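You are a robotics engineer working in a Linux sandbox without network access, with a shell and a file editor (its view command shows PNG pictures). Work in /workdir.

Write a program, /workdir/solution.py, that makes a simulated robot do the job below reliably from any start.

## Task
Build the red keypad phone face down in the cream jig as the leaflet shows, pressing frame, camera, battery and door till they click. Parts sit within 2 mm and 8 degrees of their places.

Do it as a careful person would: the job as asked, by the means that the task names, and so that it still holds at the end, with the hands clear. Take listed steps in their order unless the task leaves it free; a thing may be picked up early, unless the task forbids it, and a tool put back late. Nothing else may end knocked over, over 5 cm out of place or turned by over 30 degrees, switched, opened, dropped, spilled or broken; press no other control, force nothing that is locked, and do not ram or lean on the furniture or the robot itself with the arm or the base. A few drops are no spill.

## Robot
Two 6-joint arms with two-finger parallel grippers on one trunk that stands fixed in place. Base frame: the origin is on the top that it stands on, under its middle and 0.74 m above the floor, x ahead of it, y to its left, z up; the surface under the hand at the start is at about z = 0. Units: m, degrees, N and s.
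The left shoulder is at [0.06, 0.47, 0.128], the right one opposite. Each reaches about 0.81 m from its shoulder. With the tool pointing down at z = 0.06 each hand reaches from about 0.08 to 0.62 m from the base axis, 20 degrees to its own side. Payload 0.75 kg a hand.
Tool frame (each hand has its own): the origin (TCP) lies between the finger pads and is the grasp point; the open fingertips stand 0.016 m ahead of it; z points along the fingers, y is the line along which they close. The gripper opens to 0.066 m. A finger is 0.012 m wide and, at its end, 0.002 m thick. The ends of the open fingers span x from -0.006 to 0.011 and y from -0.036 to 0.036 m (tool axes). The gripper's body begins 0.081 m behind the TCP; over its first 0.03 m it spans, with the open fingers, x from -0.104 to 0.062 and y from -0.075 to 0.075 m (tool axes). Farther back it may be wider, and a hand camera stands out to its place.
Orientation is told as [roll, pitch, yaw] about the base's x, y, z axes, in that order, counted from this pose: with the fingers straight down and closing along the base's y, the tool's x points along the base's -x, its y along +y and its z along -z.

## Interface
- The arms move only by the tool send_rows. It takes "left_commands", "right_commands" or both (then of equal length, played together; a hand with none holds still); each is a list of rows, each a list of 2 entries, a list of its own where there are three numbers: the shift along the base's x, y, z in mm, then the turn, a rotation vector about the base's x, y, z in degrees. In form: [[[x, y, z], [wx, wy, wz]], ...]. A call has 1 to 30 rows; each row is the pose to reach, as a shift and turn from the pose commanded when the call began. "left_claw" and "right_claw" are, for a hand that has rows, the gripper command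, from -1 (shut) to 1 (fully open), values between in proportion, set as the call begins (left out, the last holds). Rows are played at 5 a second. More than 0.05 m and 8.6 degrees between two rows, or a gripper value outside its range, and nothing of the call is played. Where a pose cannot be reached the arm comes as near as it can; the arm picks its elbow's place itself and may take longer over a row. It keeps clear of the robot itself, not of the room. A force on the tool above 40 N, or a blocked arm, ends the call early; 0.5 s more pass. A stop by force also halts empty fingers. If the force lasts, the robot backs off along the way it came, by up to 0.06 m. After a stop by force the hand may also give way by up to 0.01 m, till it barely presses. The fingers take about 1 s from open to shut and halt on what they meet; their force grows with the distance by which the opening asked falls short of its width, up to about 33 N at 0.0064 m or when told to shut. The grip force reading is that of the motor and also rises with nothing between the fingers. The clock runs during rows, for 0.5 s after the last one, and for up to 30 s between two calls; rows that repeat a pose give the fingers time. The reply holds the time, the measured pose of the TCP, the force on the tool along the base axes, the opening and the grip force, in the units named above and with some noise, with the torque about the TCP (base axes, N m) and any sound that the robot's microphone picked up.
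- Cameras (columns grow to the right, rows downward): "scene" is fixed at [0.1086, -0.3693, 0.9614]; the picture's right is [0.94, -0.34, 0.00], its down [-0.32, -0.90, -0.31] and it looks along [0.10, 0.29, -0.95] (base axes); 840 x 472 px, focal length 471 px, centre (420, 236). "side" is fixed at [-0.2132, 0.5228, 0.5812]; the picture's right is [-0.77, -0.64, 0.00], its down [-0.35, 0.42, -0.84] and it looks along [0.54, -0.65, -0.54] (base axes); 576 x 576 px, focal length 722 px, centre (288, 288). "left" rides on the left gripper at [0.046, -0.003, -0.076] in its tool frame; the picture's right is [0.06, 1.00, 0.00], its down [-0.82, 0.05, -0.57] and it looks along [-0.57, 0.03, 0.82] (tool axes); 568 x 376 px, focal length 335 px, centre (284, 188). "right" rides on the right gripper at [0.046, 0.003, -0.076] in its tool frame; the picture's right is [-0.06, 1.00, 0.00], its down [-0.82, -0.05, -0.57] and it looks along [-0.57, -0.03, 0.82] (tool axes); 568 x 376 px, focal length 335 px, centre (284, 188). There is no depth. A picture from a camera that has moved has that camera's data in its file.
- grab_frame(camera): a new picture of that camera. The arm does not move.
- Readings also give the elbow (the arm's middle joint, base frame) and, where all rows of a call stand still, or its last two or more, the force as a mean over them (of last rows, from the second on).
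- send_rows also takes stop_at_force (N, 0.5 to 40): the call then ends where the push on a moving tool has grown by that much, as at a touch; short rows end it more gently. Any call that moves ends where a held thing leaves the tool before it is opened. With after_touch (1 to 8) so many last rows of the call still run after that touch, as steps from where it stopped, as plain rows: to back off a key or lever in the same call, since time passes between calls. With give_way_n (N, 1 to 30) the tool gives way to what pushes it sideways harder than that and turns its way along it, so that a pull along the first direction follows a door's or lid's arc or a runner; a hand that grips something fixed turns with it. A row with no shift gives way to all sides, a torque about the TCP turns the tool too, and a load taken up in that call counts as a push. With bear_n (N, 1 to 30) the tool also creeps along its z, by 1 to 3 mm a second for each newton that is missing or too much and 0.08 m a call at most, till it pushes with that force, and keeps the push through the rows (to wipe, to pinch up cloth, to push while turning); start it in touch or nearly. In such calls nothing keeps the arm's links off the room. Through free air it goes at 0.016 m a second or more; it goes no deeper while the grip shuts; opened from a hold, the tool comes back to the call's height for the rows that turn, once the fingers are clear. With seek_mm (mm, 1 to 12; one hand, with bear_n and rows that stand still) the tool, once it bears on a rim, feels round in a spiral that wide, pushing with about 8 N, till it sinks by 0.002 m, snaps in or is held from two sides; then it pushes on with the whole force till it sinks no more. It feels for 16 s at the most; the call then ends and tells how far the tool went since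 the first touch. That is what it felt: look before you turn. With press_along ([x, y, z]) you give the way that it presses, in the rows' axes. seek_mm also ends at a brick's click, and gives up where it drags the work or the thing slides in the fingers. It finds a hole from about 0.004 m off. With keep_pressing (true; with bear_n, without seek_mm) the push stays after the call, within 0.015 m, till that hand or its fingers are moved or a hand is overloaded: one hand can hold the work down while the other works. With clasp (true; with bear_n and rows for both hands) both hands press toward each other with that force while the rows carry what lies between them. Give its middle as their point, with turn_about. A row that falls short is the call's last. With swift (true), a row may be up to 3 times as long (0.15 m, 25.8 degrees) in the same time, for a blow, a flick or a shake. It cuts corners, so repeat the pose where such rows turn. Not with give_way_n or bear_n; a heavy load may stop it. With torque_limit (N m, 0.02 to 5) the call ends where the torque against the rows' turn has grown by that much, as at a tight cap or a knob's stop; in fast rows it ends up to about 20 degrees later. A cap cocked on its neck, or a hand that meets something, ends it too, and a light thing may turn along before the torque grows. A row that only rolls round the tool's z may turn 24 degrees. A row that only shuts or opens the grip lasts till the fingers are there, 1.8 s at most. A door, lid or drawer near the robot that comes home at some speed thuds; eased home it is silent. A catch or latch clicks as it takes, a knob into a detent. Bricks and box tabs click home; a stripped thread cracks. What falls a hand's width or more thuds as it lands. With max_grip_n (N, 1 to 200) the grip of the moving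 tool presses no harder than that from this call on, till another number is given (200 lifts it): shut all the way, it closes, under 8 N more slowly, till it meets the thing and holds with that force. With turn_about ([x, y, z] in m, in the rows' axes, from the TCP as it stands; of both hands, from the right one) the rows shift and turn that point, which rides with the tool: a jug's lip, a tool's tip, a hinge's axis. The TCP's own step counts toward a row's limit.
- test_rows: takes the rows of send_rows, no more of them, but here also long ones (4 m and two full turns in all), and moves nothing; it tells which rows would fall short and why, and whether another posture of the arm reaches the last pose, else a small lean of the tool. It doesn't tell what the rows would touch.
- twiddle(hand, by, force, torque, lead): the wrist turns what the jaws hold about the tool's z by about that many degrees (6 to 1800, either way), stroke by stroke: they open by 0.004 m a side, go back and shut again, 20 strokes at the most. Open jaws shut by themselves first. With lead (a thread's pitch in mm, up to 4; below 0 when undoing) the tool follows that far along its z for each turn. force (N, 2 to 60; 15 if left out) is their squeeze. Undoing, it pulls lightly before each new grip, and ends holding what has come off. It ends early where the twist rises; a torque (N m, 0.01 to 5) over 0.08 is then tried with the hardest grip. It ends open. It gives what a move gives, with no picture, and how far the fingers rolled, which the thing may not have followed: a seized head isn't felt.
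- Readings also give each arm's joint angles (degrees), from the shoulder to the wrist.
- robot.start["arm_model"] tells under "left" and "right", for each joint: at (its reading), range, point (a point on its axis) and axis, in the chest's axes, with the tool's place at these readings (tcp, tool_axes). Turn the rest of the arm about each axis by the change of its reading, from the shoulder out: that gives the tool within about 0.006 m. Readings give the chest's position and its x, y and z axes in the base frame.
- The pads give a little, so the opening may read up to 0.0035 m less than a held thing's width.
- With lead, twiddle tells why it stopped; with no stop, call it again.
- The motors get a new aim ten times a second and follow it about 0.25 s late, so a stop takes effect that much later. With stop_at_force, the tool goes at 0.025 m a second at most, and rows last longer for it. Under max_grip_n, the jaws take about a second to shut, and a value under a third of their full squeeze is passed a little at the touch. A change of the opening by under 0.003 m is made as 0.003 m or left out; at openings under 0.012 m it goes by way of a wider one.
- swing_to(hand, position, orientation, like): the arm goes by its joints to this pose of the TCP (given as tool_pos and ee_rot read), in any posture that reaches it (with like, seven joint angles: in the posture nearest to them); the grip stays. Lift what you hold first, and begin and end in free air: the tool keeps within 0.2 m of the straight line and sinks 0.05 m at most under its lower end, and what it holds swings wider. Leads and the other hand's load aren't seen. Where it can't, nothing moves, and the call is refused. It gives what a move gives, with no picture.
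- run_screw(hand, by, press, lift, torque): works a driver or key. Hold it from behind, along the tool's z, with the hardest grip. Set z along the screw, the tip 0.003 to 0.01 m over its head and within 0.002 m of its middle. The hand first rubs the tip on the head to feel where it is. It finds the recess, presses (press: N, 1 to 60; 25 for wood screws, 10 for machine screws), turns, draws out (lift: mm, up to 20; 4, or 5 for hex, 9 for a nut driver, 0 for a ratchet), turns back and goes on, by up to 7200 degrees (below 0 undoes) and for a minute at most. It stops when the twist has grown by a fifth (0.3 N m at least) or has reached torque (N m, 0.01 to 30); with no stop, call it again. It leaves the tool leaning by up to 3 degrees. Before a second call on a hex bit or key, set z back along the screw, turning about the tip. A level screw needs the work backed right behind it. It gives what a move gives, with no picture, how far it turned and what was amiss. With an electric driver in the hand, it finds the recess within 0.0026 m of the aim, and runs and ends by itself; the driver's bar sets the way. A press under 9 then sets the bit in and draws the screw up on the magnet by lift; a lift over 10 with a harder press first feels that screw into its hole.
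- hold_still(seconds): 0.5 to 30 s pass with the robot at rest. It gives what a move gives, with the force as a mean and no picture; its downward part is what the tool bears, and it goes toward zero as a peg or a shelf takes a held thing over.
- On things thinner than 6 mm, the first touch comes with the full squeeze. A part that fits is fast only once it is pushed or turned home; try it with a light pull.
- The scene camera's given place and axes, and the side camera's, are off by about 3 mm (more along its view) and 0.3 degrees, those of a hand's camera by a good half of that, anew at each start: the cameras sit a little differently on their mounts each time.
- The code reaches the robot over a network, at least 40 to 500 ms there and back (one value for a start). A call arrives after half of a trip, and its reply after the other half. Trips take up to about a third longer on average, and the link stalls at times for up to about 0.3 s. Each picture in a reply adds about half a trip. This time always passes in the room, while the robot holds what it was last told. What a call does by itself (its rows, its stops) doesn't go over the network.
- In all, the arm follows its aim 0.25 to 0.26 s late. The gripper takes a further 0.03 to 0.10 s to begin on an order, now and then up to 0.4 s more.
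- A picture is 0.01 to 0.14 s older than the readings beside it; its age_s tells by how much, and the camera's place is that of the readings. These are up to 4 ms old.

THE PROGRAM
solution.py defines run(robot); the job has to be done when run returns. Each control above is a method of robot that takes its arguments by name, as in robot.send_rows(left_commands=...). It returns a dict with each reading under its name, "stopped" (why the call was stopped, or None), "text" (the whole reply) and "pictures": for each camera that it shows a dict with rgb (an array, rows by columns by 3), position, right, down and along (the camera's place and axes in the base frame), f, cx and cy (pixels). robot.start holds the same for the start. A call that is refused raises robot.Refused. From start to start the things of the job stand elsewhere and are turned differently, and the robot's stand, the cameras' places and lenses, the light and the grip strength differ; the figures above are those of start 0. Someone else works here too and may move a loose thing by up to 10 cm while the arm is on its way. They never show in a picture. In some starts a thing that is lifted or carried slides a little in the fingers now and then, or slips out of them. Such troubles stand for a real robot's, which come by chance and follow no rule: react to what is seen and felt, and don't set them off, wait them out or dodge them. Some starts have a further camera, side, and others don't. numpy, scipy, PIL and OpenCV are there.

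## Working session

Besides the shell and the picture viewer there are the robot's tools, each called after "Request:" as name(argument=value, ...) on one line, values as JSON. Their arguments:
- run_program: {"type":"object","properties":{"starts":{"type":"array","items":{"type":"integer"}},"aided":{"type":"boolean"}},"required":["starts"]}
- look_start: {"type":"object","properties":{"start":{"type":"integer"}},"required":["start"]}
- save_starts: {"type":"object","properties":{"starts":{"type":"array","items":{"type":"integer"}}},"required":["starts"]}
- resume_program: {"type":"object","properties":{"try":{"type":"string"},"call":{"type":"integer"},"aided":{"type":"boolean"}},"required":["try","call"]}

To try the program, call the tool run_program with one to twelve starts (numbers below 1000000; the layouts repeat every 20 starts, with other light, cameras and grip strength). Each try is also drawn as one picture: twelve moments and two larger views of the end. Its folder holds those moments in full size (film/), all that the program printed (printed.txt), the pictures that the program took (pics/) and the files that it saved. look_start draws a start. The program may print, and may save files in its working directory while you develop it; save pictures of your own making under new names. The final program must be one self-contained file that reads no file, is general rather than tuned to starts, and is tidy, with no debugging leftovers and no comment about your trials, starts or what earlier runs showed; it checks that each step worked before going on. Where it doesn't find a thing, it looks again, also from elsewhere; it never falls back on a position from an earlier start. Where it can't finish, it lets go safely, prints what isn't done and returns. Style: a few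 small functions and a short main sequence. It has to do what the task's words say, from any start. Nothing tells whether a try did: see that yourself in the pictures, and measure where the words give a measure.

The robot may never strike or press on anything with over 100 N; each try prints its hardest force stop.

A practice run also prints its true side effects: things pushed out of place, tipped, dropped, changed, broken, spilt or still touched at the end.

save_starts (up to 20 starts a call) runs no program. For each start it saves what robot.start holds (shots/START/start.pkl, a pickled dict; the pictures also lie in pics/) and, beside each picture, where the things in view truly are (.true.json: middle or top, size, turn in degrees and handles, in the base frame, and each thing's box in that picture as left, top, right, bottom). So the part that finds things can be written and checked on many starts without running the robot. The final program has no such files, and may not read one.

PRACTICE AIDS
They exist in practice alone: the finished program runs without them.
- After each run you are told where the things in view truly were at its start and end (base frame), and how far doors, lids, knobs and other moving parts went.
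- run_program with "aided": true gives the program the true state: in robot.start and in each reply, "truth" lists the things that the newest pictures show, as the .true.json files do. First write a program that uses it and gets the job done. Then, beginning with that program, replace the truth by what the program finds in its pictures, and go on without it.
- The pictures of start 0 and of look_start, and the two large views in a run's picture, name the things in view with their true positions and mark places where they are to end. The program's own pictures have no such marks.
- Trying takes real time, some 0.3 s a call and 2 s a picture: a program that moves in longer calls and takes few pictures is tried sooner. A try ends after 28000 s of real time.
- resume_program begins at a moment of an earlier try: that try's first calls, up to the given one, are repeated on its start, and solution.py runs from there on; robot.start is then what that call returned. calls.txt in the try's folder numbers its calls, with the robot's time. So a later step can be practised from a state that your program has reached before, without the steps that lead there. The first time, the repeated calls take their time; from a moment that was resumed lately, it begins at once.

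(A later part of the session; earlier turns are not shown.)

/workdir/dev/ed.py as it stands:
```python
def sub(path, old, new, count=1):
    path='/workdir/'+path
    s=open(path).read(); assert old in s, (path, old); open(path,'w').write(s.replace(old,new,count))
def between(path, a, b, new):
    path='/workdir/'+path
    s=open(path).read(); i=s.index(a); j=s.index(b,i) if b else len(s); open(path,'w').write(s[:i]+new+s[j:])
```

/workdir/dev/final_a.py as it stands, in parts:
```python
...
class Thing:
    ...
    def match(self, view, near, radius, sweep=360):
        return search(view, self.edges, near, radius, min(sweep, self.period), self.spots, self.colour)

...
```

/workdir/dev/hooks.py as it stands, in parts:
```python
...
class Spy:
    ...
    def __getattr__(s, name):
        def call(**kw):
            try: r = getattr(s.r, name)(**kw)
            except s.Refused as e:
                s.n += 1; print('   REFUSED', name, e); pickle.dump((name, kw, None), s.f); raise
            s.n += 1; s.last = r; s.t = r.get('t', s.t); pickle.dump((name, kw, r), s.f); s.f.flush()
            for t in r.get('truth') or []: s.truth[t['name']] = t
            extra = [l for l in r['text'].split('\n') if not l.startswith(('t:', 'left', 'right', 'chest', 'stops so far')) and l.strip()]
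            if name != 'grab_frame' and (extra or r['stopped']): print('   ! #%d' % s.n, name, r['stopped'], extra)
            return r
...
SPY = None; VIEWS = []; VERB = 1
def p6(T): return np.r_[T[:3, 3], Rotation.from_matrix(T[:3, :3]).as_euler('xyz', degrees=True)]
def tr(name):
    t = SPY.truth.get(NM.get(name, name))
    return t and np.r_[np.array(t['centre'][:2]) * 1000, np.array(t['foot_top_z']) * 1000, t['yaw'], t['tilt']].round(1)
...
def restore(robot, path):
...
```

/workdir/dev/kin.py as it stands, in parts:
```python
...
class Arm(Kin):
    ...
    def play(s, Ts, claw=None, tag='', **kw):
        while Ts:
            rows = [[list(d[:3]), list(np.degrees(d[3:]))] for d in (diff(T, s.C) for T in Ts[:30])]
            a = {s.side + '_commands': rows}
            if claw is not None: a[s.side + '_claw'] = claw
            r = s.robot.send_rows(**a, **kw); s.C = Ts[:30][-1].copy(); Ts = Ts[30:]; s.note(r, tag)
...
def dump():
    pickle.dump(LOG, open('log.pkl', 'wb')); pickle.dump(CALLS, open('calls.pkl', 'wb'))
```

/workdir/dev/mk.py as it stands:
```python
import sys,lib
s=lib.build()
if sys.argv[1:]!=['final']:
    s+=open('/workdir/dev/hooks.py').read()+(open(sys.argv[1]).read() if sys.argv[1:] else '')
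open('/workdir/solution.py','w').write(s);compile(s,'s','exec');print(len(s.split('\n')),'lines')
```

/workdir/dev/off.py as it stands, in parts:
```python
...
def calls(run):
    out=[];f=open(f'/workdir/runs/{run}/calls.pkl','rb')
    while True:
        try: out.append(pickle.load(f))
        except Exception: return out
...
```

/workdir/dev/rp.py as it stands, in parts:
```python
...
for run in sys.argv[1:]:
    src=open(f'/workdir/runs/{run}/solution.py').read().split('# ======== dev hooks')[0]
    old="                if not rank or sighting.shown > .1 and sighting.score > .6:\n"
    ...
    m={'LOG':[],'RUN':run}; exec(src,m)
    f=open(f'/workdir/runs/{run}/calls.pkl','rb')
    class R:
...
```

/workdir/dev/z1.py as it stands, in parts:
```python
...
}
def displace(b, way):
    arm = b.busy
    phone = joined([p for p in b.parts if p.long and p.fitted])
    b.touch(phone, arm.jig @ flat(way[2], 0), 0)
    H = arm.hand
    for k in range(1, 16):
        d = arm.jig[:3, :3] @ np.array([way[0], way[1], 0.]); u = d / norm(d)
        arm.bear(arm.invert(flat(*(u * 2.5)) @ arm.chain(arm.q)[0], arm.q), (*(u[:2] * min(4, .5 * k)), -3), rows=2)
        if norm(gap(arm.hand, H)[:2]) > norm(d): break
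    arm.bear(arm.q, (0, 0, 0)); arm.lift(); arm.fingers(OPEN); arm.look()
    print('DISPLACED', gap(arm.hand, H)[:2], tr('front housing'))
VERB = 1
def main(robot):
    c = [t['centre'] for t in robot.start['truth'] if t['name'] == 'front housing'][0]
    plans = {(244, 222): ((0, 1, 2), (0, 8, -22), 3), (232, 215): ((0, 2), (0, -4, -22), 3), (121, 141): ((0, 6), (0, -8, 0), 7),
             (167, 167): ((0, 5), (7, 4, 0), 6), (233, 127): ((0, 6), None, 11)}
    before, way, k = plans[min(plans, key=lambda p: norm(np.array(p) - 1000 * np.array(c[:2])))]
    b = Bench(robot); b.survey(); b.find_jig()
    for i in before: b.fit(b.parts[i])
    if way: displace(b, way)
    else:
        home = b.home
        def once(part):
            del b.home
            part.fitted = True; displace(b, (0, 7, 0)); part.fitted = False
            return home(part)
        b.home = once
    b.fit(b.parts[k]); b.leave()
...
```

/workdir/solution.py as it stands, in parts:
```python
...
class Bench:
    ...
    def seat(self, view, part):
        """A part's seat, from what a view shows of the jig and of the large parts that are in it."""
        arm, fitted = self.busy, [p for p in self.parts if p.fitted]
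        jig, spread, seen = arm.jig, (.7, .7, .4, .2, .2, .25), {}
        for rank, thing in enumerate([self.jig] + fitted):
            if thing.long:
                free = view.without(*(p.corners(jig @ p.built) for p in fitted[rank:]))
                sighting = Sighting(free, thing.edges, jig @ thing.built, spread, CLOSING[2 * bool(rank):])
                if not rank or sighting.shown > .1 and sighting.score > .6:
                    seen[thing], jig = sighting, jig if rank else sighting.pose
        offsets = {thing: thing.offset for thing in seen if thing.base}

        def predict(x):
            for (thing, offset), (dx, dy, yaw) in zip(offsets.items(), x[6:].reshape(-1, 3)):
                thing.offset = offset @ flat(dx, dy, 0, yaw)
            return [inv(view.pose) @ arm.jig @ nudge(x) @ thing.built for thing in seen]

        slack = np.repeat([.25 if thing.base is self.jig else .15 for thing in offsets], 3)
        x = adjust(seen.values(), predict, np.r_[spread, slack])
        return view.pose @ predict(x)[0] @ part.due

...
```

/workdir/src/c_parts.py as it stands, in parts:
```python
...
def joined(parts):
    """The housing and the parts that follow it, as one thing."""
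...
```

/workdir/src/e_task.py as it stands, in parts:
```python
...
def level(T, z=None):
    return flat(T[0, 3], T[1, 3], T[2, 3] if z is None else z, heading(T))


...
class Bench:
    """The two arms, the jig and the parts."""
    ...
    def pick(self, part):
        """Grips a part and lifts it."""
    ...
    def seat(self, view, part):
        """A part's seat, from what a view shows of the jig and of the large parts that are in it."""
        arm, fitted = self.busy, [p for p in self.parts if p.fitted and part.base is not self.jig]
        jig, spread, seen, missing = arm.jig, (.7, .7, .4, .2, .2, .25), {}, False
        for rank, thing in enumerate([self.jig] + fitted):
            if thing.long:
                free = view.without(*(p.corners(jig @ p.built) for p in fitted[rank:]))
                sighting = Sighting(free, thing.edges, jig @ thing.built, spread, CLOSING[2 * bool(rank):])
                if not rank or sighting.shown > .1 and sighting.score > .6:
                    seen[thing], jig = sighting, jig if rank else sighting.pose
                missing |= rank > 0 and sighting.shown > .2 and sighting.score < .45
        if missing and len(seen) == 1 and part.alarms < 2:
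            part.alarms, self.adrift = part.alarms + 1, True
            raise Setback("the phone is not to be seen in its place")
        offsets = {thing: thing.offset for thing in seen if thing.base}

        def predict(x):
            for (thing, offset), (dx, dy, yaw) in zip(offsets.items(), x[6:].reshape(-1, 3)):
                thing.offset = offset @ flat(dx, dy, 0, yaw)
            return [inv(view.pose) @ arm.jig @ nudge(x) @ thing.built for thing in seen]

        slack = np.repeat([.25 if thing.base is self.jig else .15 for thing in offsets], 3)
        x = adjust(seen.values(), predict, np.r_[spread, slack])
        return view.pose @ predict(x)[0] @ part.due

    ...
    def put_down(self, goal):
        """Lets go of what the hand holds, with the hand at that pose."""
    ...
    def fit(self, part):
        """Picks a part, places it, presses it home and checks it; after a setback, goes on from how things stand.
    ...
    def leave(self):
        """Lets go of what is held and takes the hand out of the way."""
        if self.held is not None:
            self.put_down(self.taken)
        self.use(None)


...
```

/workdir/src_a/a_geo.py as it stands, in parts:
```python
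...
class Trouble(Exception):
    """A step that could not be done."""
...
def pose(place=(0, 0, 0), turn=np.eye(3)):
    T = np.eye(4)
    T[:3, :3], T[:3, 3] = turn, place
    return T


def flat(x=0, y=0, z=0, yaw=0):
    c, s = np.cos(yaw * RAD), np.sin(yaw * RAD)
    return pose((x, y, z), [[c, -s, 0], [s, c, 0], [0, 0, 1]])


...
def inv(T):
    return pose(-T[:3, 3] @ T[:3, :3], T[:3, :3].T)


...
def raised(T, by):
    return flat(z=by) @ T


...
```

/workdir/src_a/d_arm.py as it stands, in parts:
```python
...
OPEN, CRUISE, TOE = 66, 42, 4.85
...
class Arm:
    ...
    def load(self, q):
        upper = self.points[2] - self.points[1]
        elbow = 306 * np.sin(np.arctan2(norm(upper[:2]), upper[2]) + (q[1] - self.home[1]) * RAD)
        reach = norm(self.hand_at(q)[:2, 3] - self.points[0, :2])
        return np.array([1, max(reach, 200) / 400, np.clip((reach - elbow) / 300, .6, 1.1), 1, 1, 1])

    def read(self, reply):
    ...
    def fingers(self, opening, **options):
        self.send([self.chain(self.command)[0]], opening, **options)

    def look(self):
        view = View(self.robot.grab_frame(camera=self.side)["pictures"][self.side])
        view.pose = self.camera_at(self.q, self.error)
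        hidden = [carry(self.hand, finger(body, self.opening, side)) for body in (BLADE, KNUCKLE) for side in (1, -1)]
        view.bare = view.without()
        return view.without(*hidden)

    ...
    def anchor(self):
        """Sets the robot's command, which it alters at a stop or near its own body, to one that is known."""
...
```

```bash
cd /workdir; cp dev/final_a.py solution.py; wc -l dev/rp?.txt; python - <<'E'
import re,collections
n=0;worst=[]
for f in ('dev/rp1.txt','dev/rp2.txt'):
    for l in open(f):
        m=re.match(r'(\S+) (\S+) (True|False) (\[.*\])',l)
        if not m: print(l.strip()[:100]); continue
        L=eval(m[4])[1:]
        if not L: continue
        n+=1
        found=[x for x in L if x[1]>.1 and x[2]>.6]
        if not found: print('NONE',l.strip())
        else: worst.append((max(x[2] for x in found),l.strip()))
print(n); [print(w) for w in sorted(worst)[:8]]
E
```

```text
  201 dev/rp1.txt
  196 dev/rp2.txt
  397 total
SYNC LOST 061_start112 send_rows swing_to
END KeyboardInterrupt()
SYNC LOST 061_start113 send_rows swing_to
END KeyboardInterrupt()
SYNC LOST 061_start114 send_rows swing_to
END KeyboardInterrupt()
NONE 059_start100 circui True [('jig', 0.32, 1.0), ('front', 0.08, 1.0), ('displ', 0.0, 0.0), ('keyma', 0.0, 0.0)]
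NONE 059_start100 circui True [('jig', 0.44, 0.96), ('front', 0.07, 1.0), ('displ', 0.0, 0.0), ('keyma', 0.0, 0.0)]
NONE 059_start100 middle True [('jig', 0.31, 1.0), ('front', 0.0, 0.0), ('displ', 0.0, 0.0), ('keyma', 0.0, 0.0), ('circu', 0.0, 0.0)]
NONE 059_start100 middle True [('jig', 0.31, 1.0), ('front', 0.0, 0.0), ('displ', 0.0, 0.0), ('keyma', 0.0, 0.0), ('circu', 0.0, 0.0)]
NONE 059_start100 middle False [('jig', 0.6, 0.99), ('front', 0.0, 0.0), ('displ', 0.0, 0.0), ('keyma', 0.0, 0.0), ('circu', 0.0, 0.0)]
NONE 059_start100 middle False [('jig', 0.6, 0.99), ('front', 0.0, 0.0), ('displ', 0.0, 0.0), ('keyma', 0.0, 0.0), ('circu', 0.0, 0.0)]
NONE 059_start100 batter True [('jig', 0.0, 0.0), ('front', 0.0, 0.0), ('displ', 0.0, 0.0), ('keyma', 0.0, 0.0), ('circu', 0.0, 0.0), ('middl', 0.0, 0.0), ('SIM c', 0.0, 0.0), ('batte', 0.0, 0.0)]
NONE 059_start100 batter True [('jig', 0.27, 1.0), ('front', 0.0, 0.0), ('displ', 0.0, 0.0), ('keyma', 0.0, 0.0), ('circu', 0.0, 0.0), ('middl', 0.0, 0.0), ('SIM c', 0.0, 0.0), ('batte', 0.0, 0.0)]
NONE 059_start100 batter True [('jig', 0.27, 0.99), ('front', 0.0, 0.0), ('displ', 0.0, 0.0), ('keyma', 0.0, 0.0), ('circu', 0.0, 0.0), ('middl', 0.0, 0.0), ('SIM c', 0.0, 0.0), ('batte', 0.0, 0.0)]
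NONE 059_start100 batter True [('jig', 0.26, 0.98), ('front', 0.0, 0.0), ('displ', 0.0, 0.0), ('keyma', 0.0, 0.0), ('circu', 0.0, 0.0), ('middl', 0.0, 0.0), ('SIM c', 0.0, 0.0), ('batte', 0.0, 0.0)]
NONE 059_start100 batter False [('jig', 0.44, 0.99), ('front', 0.0, 0.0), ('displ', 0.0, 0.0), ('keyma', 0.0, 0.0), ('circu', 0.0, 0.0), ('middl', 0.0, 0.0), ('SIM c', 0.0, 0.0), ('batte', 0.0, 0.0)]
NONE 059_start100 batter False [('jig', 0.45, 0.99), ('front', 0.0, 0.0), ('displ', 0.0, 0.0), ('keyma', 0.0, 0.0), ('circu', 0.0, 0.0), ('middl', 0.0, 0.0), ('SIM c', 0.0, 0.0), ('batte', 0.0, 0.0)]
The phone is built.
NONE 059_start101 circui True [('jig', 0.31, 0.99), ('front', 0.03, 0.81), ('displ', 0.0, 0.0), ('keyma', 0.0, 0.0)]
NONE 059_start101 circui True [('jig', 0.44, 1.0), ('front', 0.01, 0.38), ('displ', 0.0, 0.0), ('keyma', 0.0, 0.0)]
NONE 059_start101 middle True [('jig', 0.31, 0.99), ('front', 0.0, 0.0), ('displ', 0.0, 0.0), ('keyma', 0.0, 0.0), ('circu', 0.0, 0.0)]
NONE 059_start101 middle True [('jig', 0.47, 0.99), ('front', 0.0, 0.0), ('displ', 0.0, 0.0), ('keyma', 0.0, 0.0), ('circu', 0.0, 0.0)]
NONE 059_start101 middle True [('jig', 0.47, 0.97), ('front', 0.0, 0.0), ('displ', 0.0, 0.0), ('keyma', 0.0, 0.0), ('circu', 0.0, 0.0)]
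NONE 059_start101 middle True [('jig', 0.47, 0.99), ('front', 0.0, 0.0), ('displ', 0.0, 0.0), ('keyma', 0.0, 0.0), ('circu', 0.0, 0.0)]
NONE 059_start101 middle False [('jig', 0.61, 0.98), ('front', 0.0, 0.0), ('displ', 0.0, 0.0), ('keyma', 0.0, 0.0), ('circu', 0.0, 0.0)]
NONE 059_start101 middle False [('jig', 0.61, 0.96), ('front', 0.0, 0.0), ('displ', 0.0, 0.0), ('keyma', 0.0, 0.0), ('circu', 0.0, 0.0)]
NONE 059_start101 batter True [('jig', 0.0, 0.0), ('front', 0.0, 0.0), ('displ', 0.0, 0.0), ('keyma', 0.0, 0.0), ('circu', 0.0, 0.0), ('middl', 0.0, 0.0), ('SIM c', 0.0, 0.0), ('batte', 0.0, 0.0)]
NONE 059_start101 batter True [('jig', 0.27, 1.0), ('front', 0.0, 0.0), ('displ', 0.0, 0.0), ('keyma', 0.0, 0.0), ('circu', 0.0, 0.0), ('middl', 0.0, 0.0), ('SIM c', 0.0, 0.0), ('batte', 0.0, 0.0)]
NONE 059_start101 batter True [('jig', 0.27, 1.0), ('front', 0.0, 0.0), ('displ', 0.0, 0.0), ('keyma', 0.0, 0.0), ('circu', 0.0, 0.0), ('middl', 0.0, 0.0), ('SIM c', 0.0, 0.0), ('batte', 0.0, 0.0)]
NONE 059_start101 batter False [('jig', 0.44, 1.0), ('front', 0.0, 0.0), ('displ', 0.0, 0.0), ('keyma', 0.0, 0.0), ('circu', 0.0, 0.0), ('middl', 0.0, 0.0), ('SIM c', 0.0, 0.0), ('batte', 0.0, 0.0)]
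NONE 059_start101 batter False [('jig', 0.45, 1.0), ('front', 0.0, 0.0), ('displ', 0.0, 0.0), ('keyma', 0.0, 0.0), ('circu', 0.0, 0.0), ('middl', 0.0, 0.0), ('SIM c', 0.0, 0.0), ('batte', 0.0, 0.0)]
The phone is built.
NONE 059_start102 circui True [('jig', 0.31, 1.0), ('front', 0.0, 0.0), ('displ', 0.0, 0.0), ('keyma', 0.0, 0.0)]
NONE 059_start102 circui True [('jig', 0.44, 0.99), ('front', 0.01, 0.25), ('displ', 0.0, 0.0), ('keyma', 0.0, 0.0)]
NONE 059_start102 middle True [('jig', 0.21, 0.97), ('front', 0.0, 0.0), ('displ', 0.0, 0.0), ('keyma', 0.0, 0.0), ('circu', 0.0, 0.0)]
NONE 059_start102 middle True [('jig', 0.31, 0.95), ('front', 0.0, 0.0), ('displ', 0.0, 0.0), ('keyma', 0.0, 0.0), ('circu', 0.0, 0.0)]
NONE 059_start102 middle True [('jig', 0.3, 0.98), ('front', 0.0, 0.0), ('displ', 0.0, 0.0), ('keyma', 0.0, 0.0), ('circu', 0.0, 0.0)]
NONE 059_start102 middle False [('jig', 0.6, 0.99), ('front', 0.0, 0.0), ('displ', 0.0, 0.0), ('keyma', 0.0, 0.0), ('circu', 0.0, 0.0)]
NONE 059_start102 middle False [('jig', 0.61, 0.98), ('front', 0.0, 0.0), ('displ', 0.0, 0.0), ('keyma', 0.0, 0.0), ('circu', 0.0, 0.0)]
NONE 059_start102 batter True [('jig', 0.13, 1.0), ('front', 0.0, 0.0), ('displ', 0.0, 0.0), ('keyma', 0.0, 0.0), ('circu', 0.0, 0.0), ('middl', 0.0, 0.0), ('SIM c', 0.0, 0.0), ('batte', 0.0, 0.0)]
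NONE 059_start102 batter True [('jig', 0.28, 0.98), ('front', 0.0, 0.0), ('displ', 0.0, 0.0), ('keyma', 0.0, 0.0), ('circu', 0.0, 0.0), ('middl', 0.0, 0.0), ('SIM c', 0.0, 0.0), ('batte', 0.0, 0.0)]
NONE 059_start102 batter True [('jig', 0.29, 1.0), ('front', 0.0, 0.0), ('displ', 0.0, 0.0), ('keyma', 0.0, 0.0), ('circu', 0.0, 0.0), ('middl', 0.0, 0.0), ('SIM c', 0.0, 0.0), ('batte', 0.0, 0.0)]
NONE 059_start102 batter True [('jig', 0.29, 1.0), ('front', 0.0, 0.0), ('displ', 0.0, 0.0), ('keyma', 0.0, 0.0), ('circu', 0.0, 0.0), ('middl', 0.0, 0.0), ('SIM c', 0.0, 0.0), ('batte', 0.0, 0.0)]
NONE 059_start102 batter True [('jig', 0.29, 1.0), ('front', 0.0, 0.0), ('displ', 0.0, 0.0), ('keyma', 0.0, 0.0), ('circu', 0.0, 0.0), ('middl', 0.0, 0.0), ('SIM c', 0.0, 0.0), ('batte', 0.0, 0.0)]
NONE 059_start102 batter False [('jig', 0.5, 0.98), ('front', 0.0, 0.0), ('displ', 0.0, 0.0), ('keyma', 0.0, 0.0), ('circu', 0.0, 0.0), ('middl', 0.0, 0.0), ('SIM c', 0.0, 0.0), ('batte', 0.0, 0.0)]
NONE 059_start102 batter False [('jig', 0.47, 0.97), ('front', 0.0, 0.0), ('displ', 0.0, 0.0), ('keyma', 0.0, 0.0), ('circu', 0.0, 0.0), ('middl', 0.0, 0.0), ('SIM c', 0.0, 0.0), ('batte', 0.0, 0.0)]
The phone is built.
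SYNC LOST 061_start115 send_rows swing_to
END KeyboardInterrupt()
SYNC LOST 061_start116 send_rows swing_to
END KeyboardInterrupt()
SYNC LOST 061_start117 send_rows swing_to
END KeyboardInterrupt()
NONE 059_start106 circui True [('jig', 0.42, 0.98), ('front', 0.0, 0.0), ('displ', 0.0, 0.0), ('keyma', 0.0, 0.0)]
NONE 059_start106 circui True [('jig', 0.44, 0.99), ('front', 0.0, 0.06), ('displ', 0.0, 0.0), ('keyma', 0.0, 0.0)]
NONE 059_start106 middle True [('jig', 0.28, 1.0), ('front', 0.0, 0.0), ('displ', 0.0, 0.0), ('keyma', 0.0, 0.0), ('circu', 0.0, 0.0)]
NONE 059_start106 middle True [('jig', 0.3, 1.0), ('front', 0.0, 0.0), ('displ', 0.0, 0.0), ('keyma', 0.0, 0.0), ('circu', 0.0, 0.0)]
NONE 059_start106 middle False [('jig', 0.58, 0.99), ('front', 0.0, 0.0), ('displ', 0.0, 0.0), ('keyma', 0.0, 0.0), ('circu', 0.0, 0.0)]
NONE 059_start106 middle False [('jig', 0.59, 0.99), ('front', 0.0, 0.0), ('displ', 0.0, 0.0), ('keyma', 0.0, 0.0), ('circu', 0.0, 0.0)]
NONE 059_start106 batter True [('jig', 0.0, 0.0), ('front', 0.0, 0.0), ('displ', 0.0, 0.0), ('keyma', 0.0, 0.0), ('circu', 0.0, 0.0), ('middl', 0.0, 0.0), ('SIM c', 0.0, 0.0), ('batte', 0.0, 0.0)]
NONE 059_start106 batter True [('jig', 0.28, 1.0), ('front', 0.0, 0.0), ('displ', 0.0, 0.0), ('keyma', 0.0, 0.0), ('circu', 0.0, 0.0), ('middl', 0.0, 0.0), ('SIM c', 0.0, 0.0), ('batte', 0.0, 0.0)]
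NONE 059_start106 batter False [('jig', 0.44, 1.0), ('front', 0.0, 0.0), ('displ', 0.0, 0.0), ('keyma', 0.0, 0.0), ('circu', 0.0, 0.0), ('middl', 0.0, 0.0), ('SIM c', 0.0, 0.0), ('batte', 0.0, 0.0)]
NONE 059_start106 batter False [('jig', 0.44, 1.0), ('front', 0.0, 0.0), ('displ', 0.0, 0.0), ('keyma', 0.0, 0.0), ('circu', 0.0, 0.0), ('middl', 0.0, 0.0), ('SIM c', 0.0, 0.0), ('batte', 0.0, 0.0)]
The phone is built.
NONE 059_start107 microp True [('jig', 0.18, 1.0), ('front', 0.09, 0.95), ('displ', 0.0, 0.0), ('keyma', 0.58, 0.49)]
NONE 059_start107 circui True [('jig', 0.31, 0.98), ('front', 0.0, 0.0), ('displ', 0.0, 0.0), ('keyma', 0.0, 0.0)]
NONE 059_start107 circui True [('jig', 0.44, 0.99), ('front', 0.01, 0.19), ('displ', 0.0, 0.0), ('keyma', 0.0, 0.0)]
NONE 059_start107 middle True [('jig', 0.16, 0.98), ('front', 0.0, 0.0), ('displ', 0.0, 0.0), ('keyma', 0.0, 0.0), ('circu', 0.0, 0.0)]
NONE 059_start107 middle True [('jig', 0.29, 0.99), ('front', 0.0, 0.0), ('displ', 0.0, 0.0), ('keyma', 0.0, 0.0), ('circu', 0.0, 0.0)]
NONE 059_start107 middle False [('jig', 0.6, 0.99), ('front', 0.0, 0.0), ('displ', 0.0, 0.0), ('keyma', 0.0, 0.0), ('circu', 0.0, 0.0)]
NONE 059_start107 middle False [('jig', 0.6, 1.0), ('front', 0.0, 0.0), ('displ', 0.0, 0.0), ('keyma', 0.0, 0.0), ('circu', 0.0, 0.0)]
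NONE 059_start107 batter True [('jig', 0.0, 0.0), ('front', 0.0, 0.0), ('displ', 0.0, 0.0), ('keyma', 0.0, 0.0), ('circu', 0.0, 0.0), ('middl', 0.0, 0.0), ('SIM c', 0.0, 0.0), ('batte', 0.0, 0.0)]
NONE 059_start107 batter True [('jig', 0.3, 0.99), ('front', 0.0, 0.0), ('displ', 0.0, 0.0), ('keyma', 0.0, 0.0), ('circu', 0.0, 0.0), ('middl', 0.0, 0.0), ('SIM c', 0.0, 0.0), ('batte', 0.0, 0.0)]
NONE 059_start107 batter False [('jig', 0.45, 0.99), ('front', 0.0, 0.0), ('displ', 0.0, 0.0), ('keyma', 0.0, 0.0), ('circu', 0.0, 0.0), ('middl', 0.0, 0.0), ('SIM c', 0.0, 0.0), ('batte', 0.0, 0.0)]
NONE 059_start107 batter False [('jig', 0.45, 0.99), ('front', 0.0, 0.0), ('displ', 0.0, 0.0), ('keyma', 0.0, 0.0), ('circu', 0.0, 0.0), ('middl', 0.0, 0.0), ('SIM c', 0.0, 0.0), ('batte', 0.0, 0.0)]
The phone is built.
NONE 059_start108 circui True [('jig', 0.29, 0.99), ('front', 0.0, 0.0), ('displ', 0.0, 0.0), ('keyma', 0.0, 0.0)]
NONE 059_start108 circui True [('jig', 0.43, 0.97), ('front', 0.02, 0.56), ('displ', 0.0, 0.0), ('keyma', 0.0, 0.0)]
NONE 059_start108 middle True [('jig', 0.28, 1.0), ('front', 0.0, 0.0), ('displ', 0.0, 0.0), ('keyma', 0.0, 0.0), ('circu', 0.0, 0.0)]
NONE 059_start108 middle True [('jig', 0.3, 0.99), ('front', 0.0, 0.0), ('displ', 0.0, 0.0), ('keyma', 0.0, 0.0), ('circu', 0.0, 0.0)]
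NONE 059_start108 middle False [('jig', 0.59, 0.99), ('front', 0.0, 0.0), ('displ', 0.0, 0.0), ('keyma', 0.0, 0.0), ('circu', 0.0, 0.0)]
NONE 059_start108 middle False [('jig', 0.6, 0.97), ('front', 0.0, 0.0), ('displ', 0.0, 0.0), ('keyma', 0.0, 0.0), ('circu', 0.0, 0.0)]
Setback with the SIM card: stopped in row 13 (right hand): the held thing left the tool; the command
NONE 059_start108 batter True [('jig', 0.13, 0.97), ('front', 0.0, 0.0), ('displ', 0.0, 0.0), ('keyma', 0.0, 0.0), ('circu', 0.0, 0.0), ('middl', 0.0, 0.0), ('SIM c', 0.0, 0.0), ('batte', 0.0, 0.0)]
NONE 059_start108 batter True [('jig', 0.28, 1.0), ('front', 0.0, 0.0), ('displ', 0.0, 0.0), ('keyma', 0.0, 0.0), ('circu', 0.0, 0.0), ('middl', 0.0, 0.0), ('SIM c', 0.0, 0.0), ('batte', 0.0, 0.0)]
NONE 059_start108 batter True [('jig', 0.28, 1.0), ('front', 0.0, 0.0), ('displ', 0.0, 0.0), ('keyma', 0.0, 0.0), ('circu', 0.0, 0.0), ('middl', 0.0, 0.0), ('SIM c', 0.0, 0.0), ('batte', 0.0, 0.0)]
NONE 059_start108 batter False [('jig', 0.45, 0.99), ('front', 0.0, 0.0), ('displ', 0.0, 0.0), ('keyma', 0.0, 0.0), ('circu', 0.0, 0.0), ('middl', 0.0, 0.0), ('SIM c', 0.0, 0.0), ('batte', 0.0, 0.0)]
NONE 059_start108 batter False [('jig', 0.46, 1.0), ('front', 0.0, 0.0), ('displ', 0.0, 0.0), ('keyma', 0.0, 0.0), ('circu', 0.0, 0.0), ('middl', 0.0, 0.0), ('SIM c', 0.0, 0.0), ('batte', 0.0, 0.0)]
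The phone is built.
347
(0.85, "059_start101 batter True [('jig', 0.38, 0.98), ('front', 0.0, 0.0), ('displ', 0.0, 0.0), ('keyma', 0.0, 0.0), ('circu', 0.0, 0.0), ('middl', 0.36, 0.85), ('SIM c', 0.0, 0.0)]")
(0.87, "059_start101 batter True [('jig', 0.36, 1.0), ('front', 0.0, 0.0), ('displ', 0.0, 0.0), ('keyma', 0.0, 0.0), ('circu', 0.0, 0.0), ('middl', 0.33, 0.87), ('SIM c', 0.0, 0.0)]")
(0.88, "059_start106 camera True [('jig', 0.33, 0.96), ('front', 0.0, 0.0), ('displ', 0.0, 0.0), ('keyma', 0.0, 0.0), ('circu', 0.0, 0.0), ('middl', 0.48, 0.88)]")
(0.88, "059_start106 microp True [('jig', 0.18, 1.0), ('front', 0.09, 1.0), ('displ', 0.0, 0.0), ('keyma', 0.6, 0.88)]")
(0.88, "059_start106 microp True [('jig', 0.19, 1.0), ('front', 0.1, 1.0), ('displ', 0.0, 0.0), ('keyma', 0.67, 0.88)]")
(0.88, "059_start108 SIM_ca False [('jig', 0.61, 0.99), ('front', 0.0, 0.0), ('displ', 0.0, 0.0), ('keyma', 0.0, 0.0), ('circu', 0.0, 0.0), ('middl', 0.63, 0.88)]")
(0.89, "059_start100 loudsp False [('jig', 0.44, 1.0), ('front', 0.0, 0.0), ('displ', 0.0, 0.0), ('keyma', 0.0, 0.0), ('circu', 0.0, 0.0), ('middl', 0.29, 0.89)]")
(0.89, "059_start102 loudsp False [('jig', 0.44, 0.99), ('front', 0.0, 0.0), ('displ', 0.0, 0.0), ('keyma', 0.0, 0.0), ('circu', 0.0, 0.0), ('middl', 0.29, 0.89)]")
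```

```bash
cd /workdir; for s in 234 225 226 227 228; do echo "== $s"; sed -n '/DISPLACED/,$p' runs/066_start$s/printed.txt | grep -v "settle\|   rec\|   tri" | cut -c1-210; done
```

```text
== 234
DISPLACED [9.13 2.73] [260.  10.  12.  19. -90.   0.]
 located #192 microphone right [ 256.82 -183.58   16.4  -105.23] true [ 254. -190.   16.   19. -106.    0.]
 picked #196 width 7.2 force 12.2 hold [  0.02  -0.    -0.34   0.    -9.01 180.  ]
   aim #198 0.88 hold [   0.38   -0.01   -0.34    0.01   -9.   -180.  ] on seat [ 1.84 -3.49 12.66  0.15 -0.43  0.07] base [-0.57 -0.31  0.  ] true [257.  57.  26.  29. -90.   1.]
   aim #208 0.94 hold [   0.39   -0.07   -0.29   -0.     -9.   -180.  ] on seat [ 0.43  0.47  3.94 -0.17  0.03  0.22] base [-0.57 -0.31  0.  ] true [260.  59.  17.  20. -90.   0.]
   aim #219 0.94 hold [   0.3     0.02   -0.25    0.04   -8.98 -180.  ] on seat [ 0.15 -0.04  3.84 -0.13  0.17  0.02] base [-0.57 -0.31  0.  ] true [260.  59.  17.  20. -90.   0.]
 inspect #224 miss 0.54 0.71 0.75 [-0.42  0.19 -4.92] true [260.  59.  13.  18. -90.  10.]
 press #233 height 0.13 F 3
 inspect #235 miss 0.47 0.71 0.79 [ 0.07  0.05 -5.99] true [260.  58.  13.  16. -90.   0.]
FIT #235 t377 microphone
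calls 237 sim 381.8 real 445 cpu 31 fitted 4                                                                                                                                                                      
== 225
DISPLACED [-7.68 -2.36] [260.  11.  12.  19. -90.   0.]
 located #144 microphone right [ 239.88 -164.04   16.59 -108.1 ] true [ 236. -168.   16.   19. -107.    0.]
 picked #152 width 7.4 force 9.7 hold [ -0.48   0.     0.48   0.    -5.81 180.  ]
   aim #154 1.00 hold [ -0.71  -0.02   0.51  -0.01  -5.81 180.  ] on seat [ 1.48 -3.29 10.6  -0.26 -0.26  0.15] base [-0.62 -0.27  0.02] true [256.  58.  24.  27. -90.   0.]
   aim #168 1.00 hold [ -0.68  -0.03   0.51  -0.01  -5.8  180.  ] on seat [-0.38 -0.04  4.71  0.   -0.02 -0.02] base [-0.58 -0.36 -0.06] true [260.  60.  18.  21. -90.   0.]
 inspect #173 miss 1.01 0.79 0.79 [-1.01 -0.04 -1.15] true [260.  59.  13.  18. -90.  15.]
   drag [ 0.03 -1.01] 7 [ 0.39 -2.56 -1.77]
 press #188 height -0.48 F 3
 inspect #190 miss 0.70 0.71 0.86 [ 0.16  0.19 -7.36] true [260.  58.  13.  16. -90.   0.]
 press #199 height -0.47 F 3
 inspect #201 miss 0.30 0.68 0.68 [ 0.11  0.26 -0.49] true [260.  58.  13.  16. -90.   0.]
FIT #201 t338 microphone
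calls 203 sim 343.0 real 403 cpu 25 fitted 3                                                                                                                                                                      
== 226
DISPLACED [-5.36  2.04] [210. -40.  12.  19. -90.   0.]
 located #165 camera right [ 152.95 -325.85   16.14  175.32] true [ 157. -320.   16.   22.  -94.    0.]
 picked #172 width 8.4 force 8.1 hold [  0.22   0.     0.41   0.     0.08 180.  ]
   aim #174 0.71 hold [  -0.02    0.09    0.43    0.06    0.09 -180.  ] on seat [ 1.59 -1.98 11.04  0.03 -0.16  0.17] base [ 0.43 -0.29  0.02] true [208. -84.  33.  39.  -1.   0.]
   aim #182 0.92 hold [  -0.07    0.13    0.47    0.08    0.1  -180.  ] on seat [-0.42  0.1   4.4  -0.09 -0.07  0.23] base [ 0.4  -0.31  0.06] true [210. -82.  26.  32.   0.   0.]
   aim #185 0.79 hold [  -0.17    0.09    0.53    0.04    0.11 -180.  ] on seat [-0.01 -0.03  3.89 -0.11 -0.07  0.24] base [ 0.39 -0.33  0.1 ] true [210. -82.  26.  31.   0.   0.]
 inspect #189 miss 0.08 0.52 0.55 [-0.07 -0.01  0.18] true [209. -82.  23.  28.   3.   0.]
   ! #193 send_rows None ['heard: snap']
 press #195 height -0.50 F 3
 inspect #197 miss 0.07 0.66 0.64 [ 0.01  0.02 -0.65] true [210. -82.  21.  27.   3.   0.]
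FIT #197 t403 camera
calls 199 sim 408.9 real 463 cpu 23 fitted 3                                                                                                                                                                      
== 227
DISPLACED [10.99 -4.98] [260.  10.  12.  19. -90.   0.]
 located #148 middle frame left [ 335.49    6.91    0.37 -106.34] true [ 343.    4.    0.    9. -106.    0.]
 picked #158 width 47.3 force 14.9 hold [-0.28 -0.   -1.23  0.    0.    0.  ]
   aim #160 1.00 hold [-0.25  0.02 -1.22 -0.07  0.21  0.15] on seat [ 0.41 -3.17 13.75 -0.33  0.47 -0.32] base [ 0.1  -0.34 -0.  ] true [256.  10.  29.  39. -90.   0.]
   aim #167 0.99 hold [-0.24  0.02 -1.23 -0.07  0.21  0.14] on seat [-0.29  0.15  7.16 -0.   -0.09 -0.04] base [ 0.1  -0.34 -0.  ] true [260.  10.  22.  32. -90.   0.]
 inspect #171 miss 0.61 0.98 0.98 [0.27 0.6  0.  ] true [260.  10.  17.  26. -90.   0.]
   ! #181 send_rows None ['heard: snap']
 press #183 height -0.92 F 20
 inspect #185 miss 0.58 0.98 0.98 [-0.58 -0.03  0.  ] true [260.  10.  16.  25. -90.   0.]
FIT #185 t315 middle frame
calls 187 sim 320.2 real 389 cpu 29 fitted 3                                                                                                                                                                      
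== 228
DISPLACED [10.51  0.25] [260. -90.  12.  19. -90.   0.]
 inspect #316 miss 0.48 0.91 0.91 [-0.19 -0.28 -0.44] true [260. -90.  24.  29. -90.   0.]
   ! #322 send_rows None ['heard: snap']
 press #324 height -0.49 F 8
 inspect #326 miss 0.28 0.93 0.93 [-0.28  0.03 -0.29] true [260. -90.  23.  28. -90.   0.]
FIT #326 t666 battery
calls 328 sim 672.1 real 781 cpu 78 fitted 3                                                                                                                                                                      
```

```bash
cd /workdir/dev; ls ../runs/066_start234/state*; cat > z2.py <<'E'
import glob
BASE = 208
def main(robot):
    f = sorted(glob.glob('/workdir/runs/066_start234/state_*.pkl'), key=lambda f: int(f.split('_')[-1][:-4]))[2]
    b = restore(robot, f); b.adrift = False
    for a in b.arms: a.read(robot.start); a.command = a.q + a.play.mean(0) * a.load(a.q)
    arm = b.busy = b.arms[1]; arm.anchor()
    p = b.parts[3]; p.pose = p.first = flat(256.82, -183.58, 16.4, -105.23); p.taker = arm
    b.held = pose((.2, 0, 0), Rotation.from_euler('xyz', (0, -9, 180), degrees=True).as_matrix())
    print(p6(arm.hand @ b.held))
    b.held = inv(arm.hand) @ level(arm.hand @ b.held)
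    b.taken = p.pose @ inv(b.held)
    FITS.extend(q for q in b.parts if q.fitted)
    b.fit(p); b.leave()
_ex=Bench.examine
def examine(s,p,lead):
    if SPY.n>400: raise Trouble('too long')
    return _ex(s,p,lead)
Bench.examine=examine
E
python mk.py z2.py
```

```text
../runs/066_start234/state_139.pkl
../runs/066_start234/state_173.pkl
../runs/066_start234/state_235.pkl
../runs/066_start234/state_93.pkl
1469 lines
```

Request:
resume_program(try="063_start234", call=208, aided=true)

```text
start 234: the program ran to its end; ended at 577 s after 167 calls; force stops 0; side effects: none; picture: runs/067_start234/film.png
truly, at the start (base frame, m): front housing middle [0.244, 0.222, 0.02], turned -97.0 degrees; rubber keymat middle [0.327, 0.249, 0.018], turned -97.0 degrees; display module middle [0.317, 0.173, 0.018], turned -97.0 degrees; earpiece middle [0.268, -0.142, 0.018], turned -106.0 degrees; microphone middle [0.254, -0.19, 0.018], turned -106.0 degrees; keypad circuit board middle [0.401, 0.202, 0.017], turned -97.0 degrees; loudspeaker middle [0.339, -0.162, 0.018], turned -106.0 degrees; vibration motor middle [0.324, -0.215, 0.018], turned -106.0 degrees; sim card middle [0.31, -0.263, 0.016], turned -106.0 degrees; middle frame middle [0.127, -0.154, 0.005], turned 99.0 degrees; camera module middle [0.241, -0.238, 0.019], turned -106.0 degrees; keypad battery middle [0.4, -0.232, 0.019], turned -106.0 degrees; battery door middle [0.364, 0.023, 0.004], turned -65.0 degrees; housing parts rest middle [0.324, 0.212, 0.008], turned -97.0 degrees; small parts rest middle [0.333, -0.212, 0.008], turned -106.0 degrees; keypad phone leaflet middle [0.605, 0.081, 0.133], turned -93.0 degrees
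truly, at the end (base frame, m): front housing middle [0.26, 0.01, 0.016], turned -90.0 degrees; rubber keymat middle [0.26, 0.031, 0.015], turned -90.0 degrees; display module middle [0.26, -0.012, 0.015], turned -90.0 degrees; earpiece middle [0.268, -0.142, 0.018], turned -106.0 degrees; microphone middle [0.26, 0.058, 0.015], turned -90.0 degrees; keypad circuit board middle [0.401, 0.202, 0.017], turned -97.0 degrees; loudspeaker middle [0.339, -0.162, 0.018], turned -106.0 degrees; sim card middle [0.31, -0.263, 0.016], turned -106.0 degrees; middle frame middle [0.127, -0.154, 0.005], turned 99.0 degrees; camera module middle [0.241, -0.238, 0.019], turned -106.0 degrees; keypad battery middle [0.4, -0.232, 0.019], turned -106.0 degrees; battery door middle [0.364, 0.023, 0.004], turned -65.0 degrees; charge indicator middle [0.235, 0.365, 0.014], turned -90.0 degrees; torch module middle [0.29, 0.365, 0.014], turned -90.0 degrees; spring plate middle [0.24, 0.46, 0.018], turned -90.0 degrees; button cap middle [0.34, 0.365, 0.015], turned -90.0 degrees
```

```bash
cd /workdir; cp dev/final_a.py solution.py; cut -c1-210 runs/067_start234/printed.txt
```

```text
[258.56  66.08  17.66  -0.24   0.12 -89.06]
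Setback with the microphone: the phone is not to be seen in its place
   settle True 4 calls [ 0.29 -0.41 -0.35 -0.06 -0.1   0.29]
 inspect #223 miss 6.62 0.38 0.92 [ 0.31 -4.1   2.58] true [256.   9.  12.  23. -87.   4.]
 inspect #225 miss 6.60 0.35 0.92 [ 0.32 -4.09  2.57] true [256.   9.  12.  23. -87.   4.]
   rec #229 front housing 0.67 [255.83  15.56  13.85  -3.48   0.44 -87.46]
   rec #232 front housing 0.93 [255.69  15.26  13.79  -4.1    0.38 -87.36]
   tri 0.69 [255.7   15.27  13.79  -3.77   0.42 -87.38]
 located #232 front housing left [255.7   15.27  13.79 -87.38] true [256.   9.  12.  23. -87.   4.]
   settle True 2 calls [ 0.49 -0.21  0.41  0.07 -0.15  0.07]
 picked #240 width 47.2 force 13.6 hold [ 2.28  0.    0.92  0.   -0.48  0.  ]
   aim #242 0.82 hold [ 2.18  0.    0.95 -3.2  -0.24 -0.05] on seat [-0.82  0.88 14.39 -3.32  0.35  0.16] base [0. 0. 0.] true [261.  11.  25.  36. -90.   4.]
   settle True 3 calls [-0.94 -0.83 -0.77 -0.33  0.19 -0.03]
   settle False 12 calls [-0.14 -0.65  0.32 -0.17  0.03 -0.1 ]
   aim #258 0.85 hold [ 2.12 -0.01  1.09 -4.04 -0.17  0.01] on seat [-0.24 -0.38  5.33 -1.08  0.05  0.06] base [0. 0. 0.] true [260.  10.  17.  25. -90.   1.]
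   settle True 3 calls [ 0.23  0.07  0.23 -0.26  0.2   0.06]
   aim #262 0.88 hold [ 2.09 -0.03  1.15 -4.37 -0.14  0.05] on seat [ 0.   -0.13  5.49 -0.61  0.25  0.07] base [0. 0. 0.] true [260.  10.  17.  25. -90.   0.]
 inspect #267 miss 0.30 0.92 0.92 [ 0.3  -0.03  0.07] true [260.  10.  12.  19. -90.   0.]
   settle True 2 calls [-0.49 -0.76 -0.73 -0.03 -0.   -0.09]
 press #274 height 0.77 F 3
 inspect #276 miss 0.73 0.86 0.86 [ 0.73  0.1  -0.14] true [260.  10.  12.  19. -90.   0.]
   settle True 4 calls [-0.36  0.52  0.38  0.01 -0.03 -0.02]
   drag [-0.1   0.73] 7 [-0.41  3.33 -0.16]
 press #292 height 0.55 F 3
 inspect #294 miss 0.58 0.91 0.91 [-0.58 -0.11 -0.14] true [260.  10.  12.  19. -90.   0.]
   settle True 2 calls [ 0.29  0.37  0.91  0.17 -0.15 -0.23]
 press #301 height 0.53 F 3
 inspect #303 miss 0.57 0.93 0.93 [-0.57 -0.15 -0.13] true [260.  10.  12.  19. -90.   0.]
FIT #303 t467 front housing
   rec #307 microphone 0.96 [ 257.82 -184.17   14.93   -0.15   -0.19 -111.54]
   rec #310 microphone 1.00 [ 257.32 -184.28   16.03   -0.3    -0.24 -105.01]
   tri 1.00 [ 257.3  -184.18   15.79   -1.77   -0.93 -104.96]
 located #310 microphone right [ 257.3  -184.18   15.79 -104.96] true [ 254. -191.   16.   19. -106.    0.]
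   settle True 5 calls [ 0.2  -0.4   0.36  0.02  0.    0.13]
 picked #318 width 7.2 force 12.7 hold [ -0.75   0.    -0.35   0.    -9.2  180.  ]
   aim #320 1.00 hold [  0.26  -0.07  -0.41  -0.03  -9.19 180.  ] on seat [ 0.17 -1.87  7.71 -0.21 -0.34 -0.04] base [-0.57 -0.15 -0.13] true [258.  59.  22.  25. -90.   0.]
   settle True 3 calls [-0.35 -0.35 -0.14 -0.1  -0.29  0.24]
   settle True 5 calls [-0.13  0.16  0.18 -0.1  -0.08 -0.06]
Setback with the microphone: the phone is not to be seen in its place
   settle True 3 calls [-0.54  0.22  0.01 -0.15 -0.11  0.3 ]
 inspect #340 miss 0.84 0.74 0.74 [ 0.84 -0.11  0.03] true [260.  10.  12.  19. -90.   0.]
FIT #340 t522 front housing
   rec #342 microphone 1.00 [ 257.83 -185.35   17.72   -0.27    0.17 -111.9 ]
   rec #345 microphone 1.00 [ 256.85 -185.25   17.01   -0.18    0.   -105.29]
   tri 1.00 [ 257.01 -184.89   16.22   -0.85   -0.48 -105.37]
 located #345 microphone right [ 257.01 -184.89   16.22 -105.37] true [ 254. -191.   16.   19. -106.    0.]
   settle True 2 calls [-0.54 -0.    0.39 -0.02  0.26  0.11]
 picked #350 width 7.2 force 18.1 hold [  0.37   0.    -0.42   0.    -8.74 180.  ]
   aim #352 0.81 hold [   0.73    0.02   -0.41    0.01   -8.73 -180.  ] on seat [ 0.75 -2.72 10.01 -0.16 -0.38  0.02] base [ 0.84 -0.11  0.03] true [257.  57.  24.  27. -90.   1.]
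   settle True 3 calls [ 0.26  0.45  1.08 -0.01  0.11  0.25]
   settle True 3 calls [0.33 0.28 0.83 0.12 0.4  0.29]
   aim #359 1.00 hold [   0.66   -0.01   -0.33    0.     -8.72 -180.  ] on seat [ 0.04 -0.19  4.37 -0.09 -0.4   0.36] base [ 0.84 -0.11  0.03] true [260.  58.  18.  21. -90.   1.]
 inspect #364 miss 0.67 0.46 0.64 [-0.67  0.2  -6.6 ] true [260.  58.  13.  18. -90.   8.]
   settle True 2 calls [ 0.23 -0.06  1.09 -0.05 -0.16  0.22]
 press #371 height 0.06 F 3
 inspect #373 miss 0.72 0.64 0.75 [ 0.02  0.22 -7.09] true [260.  58.  13.  16. -90.   0.]
FIT #373 t572 microphone
calls 375 sim 576.9 real 325 cpu 18 fitted 6                                                                                                                                                                      
```

```bash
cd /workdir/dev; python - <<'E'
import pickle,os
os.chdir('/tmp')
run='067_start234'
src=open(f'/workdir/runs/{run}/solution.py').read()
old="                if not rank or sighting.shown > .1 and sighting.score > .6:\n"
src=src.replace(old,"                print('SIGHT', part.name, thing.name[:5], round(float(sighting.shown),2), round(float(sighting.score),2))\n"+old)
src=src.replace("pickle.dump((name, kw, r), s.f); ","")
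m={}; exec(src,m)
f=open(f'/workdir/runs/{run}/calls.pkl','rb')
class R:
    class Refused(Exception): pass
    start=pickle.load(f)[2]
    def __getattr__(s,name):
        def call(**kw):
            n,k,r=pickle.load(f)
            if n!=name: print('SYNC LOST',n,name); raise KeyboardInterrupt
            if r is None: raise s.Refused()
            return r
        return call
import io,contextlib
o=io.StringIO()
with contextlib.redirect_stdout(o):
    try: m['run'](R())
    except BaseException as e: print('END',repr(e))
print('\n'.join(l[:120] for l in o.getvalue().split('\n') if l.startswith(('SIGHT micro','Setb','END','SYNC')) and 'displ' not in l))
E
```

```text
SIGHT microphone jig 0.19 0.98
SIGHT microphone front 0.1 0.06
SIGHT microphone keyma 0.57 0.23
Setback with the microphone: the phone is not to be seen in its place
SIGHT microphone jig 0.19 1.0
SIGHT microphone front 0.1 0.91
SIGHT microphone keyma 0.59 0.95
SIGHT microphone jig 0.19 1.0
SIGHT microphone front 0.1 0.95
SIGHT microphone keyma 0.61 0.44
Setback with the microphone: the phone is not to be seen in its place
SIGHT microphone jig 0.19 1.0
SIGHT microphone front 0.1 0.93
SIGHT microphone keyma 0.61 0.99
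SIGHT microphone jig 0.18 1.0
SIGHT microphone front 0.09 0.98
SIGHT microphone keyma 0.59 0.75
SIGHT microphone jig 0.42 0.97
SIGHT microphone front 0.15 0.94
SIGHT microphone keyma 0.57 1.0
SIGHT microphone jig 0.4 0.97
SIGHT microphone front 0.14 0.94
SIGHT microphone keyma 0.44 1.0
```

```bash
cd /workdir/dev; python - <<'E'
from ed import *
F='src/e_task.py'
sub(F,"jig, spread, seen, missing = arm.jig, (.7, .7, .4, .2, .2, .25), {}, False","jig, spread, seen, shown = arm.jig, (.7, .7, .4, .2, .2, .25), {}, []")
sub(F,"""                missing |= rank > 0 and sighting.shown > .2 and sighting.score < .45
        if missing and len(seen) == 1 and part.alarms < 2:
""","""                shown += [sighting] if rank and sighting.shown > .05 else []
        if any(s.shown > .2 for s in shown) and all(s.score < .45 for s in shown) and part.alarms < 2:
""")
s=open('z1.py').read()
i=s.index('def displace'); j=s.index('VERB = 1')
s=s[:i]+'''def displace(b, way):
    phone = joined([p for p in b.parts if p.long and p.fitted]); phone.pose = b.busy.jig; phone.fitted = False
    b.pick(phone)
    b.put_down(raised(phone.pose @ flat(way[0], way[1], 0, way[2]) @ inv(phone.pose) @ b.taken, 3.5))
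    b.busy.fingers(OPEN); b.busy.look()
    print('DISPLACED', tr('front housing'))
'''+s[j:]
s=s.replace("((0, 2), (0, -4, -22), 3)","((0,), (6, -12, 10), 2)").replace("((0, 6), (0, -8, 0), 7)","((0, 6), (0, -7, 2), 7)").replace("(167, 167): ((0, 5), (7, 4, 0), 6)","(167, 167): ((0, 6), (0, 3.5, 0), 10)").replace("displace(b, (0, 7, 0))","displace(b, (4, 5, -3))")
open('z1.py','w').write(s)
E
python mk.py z1.py
```

```text
1480 lines
```

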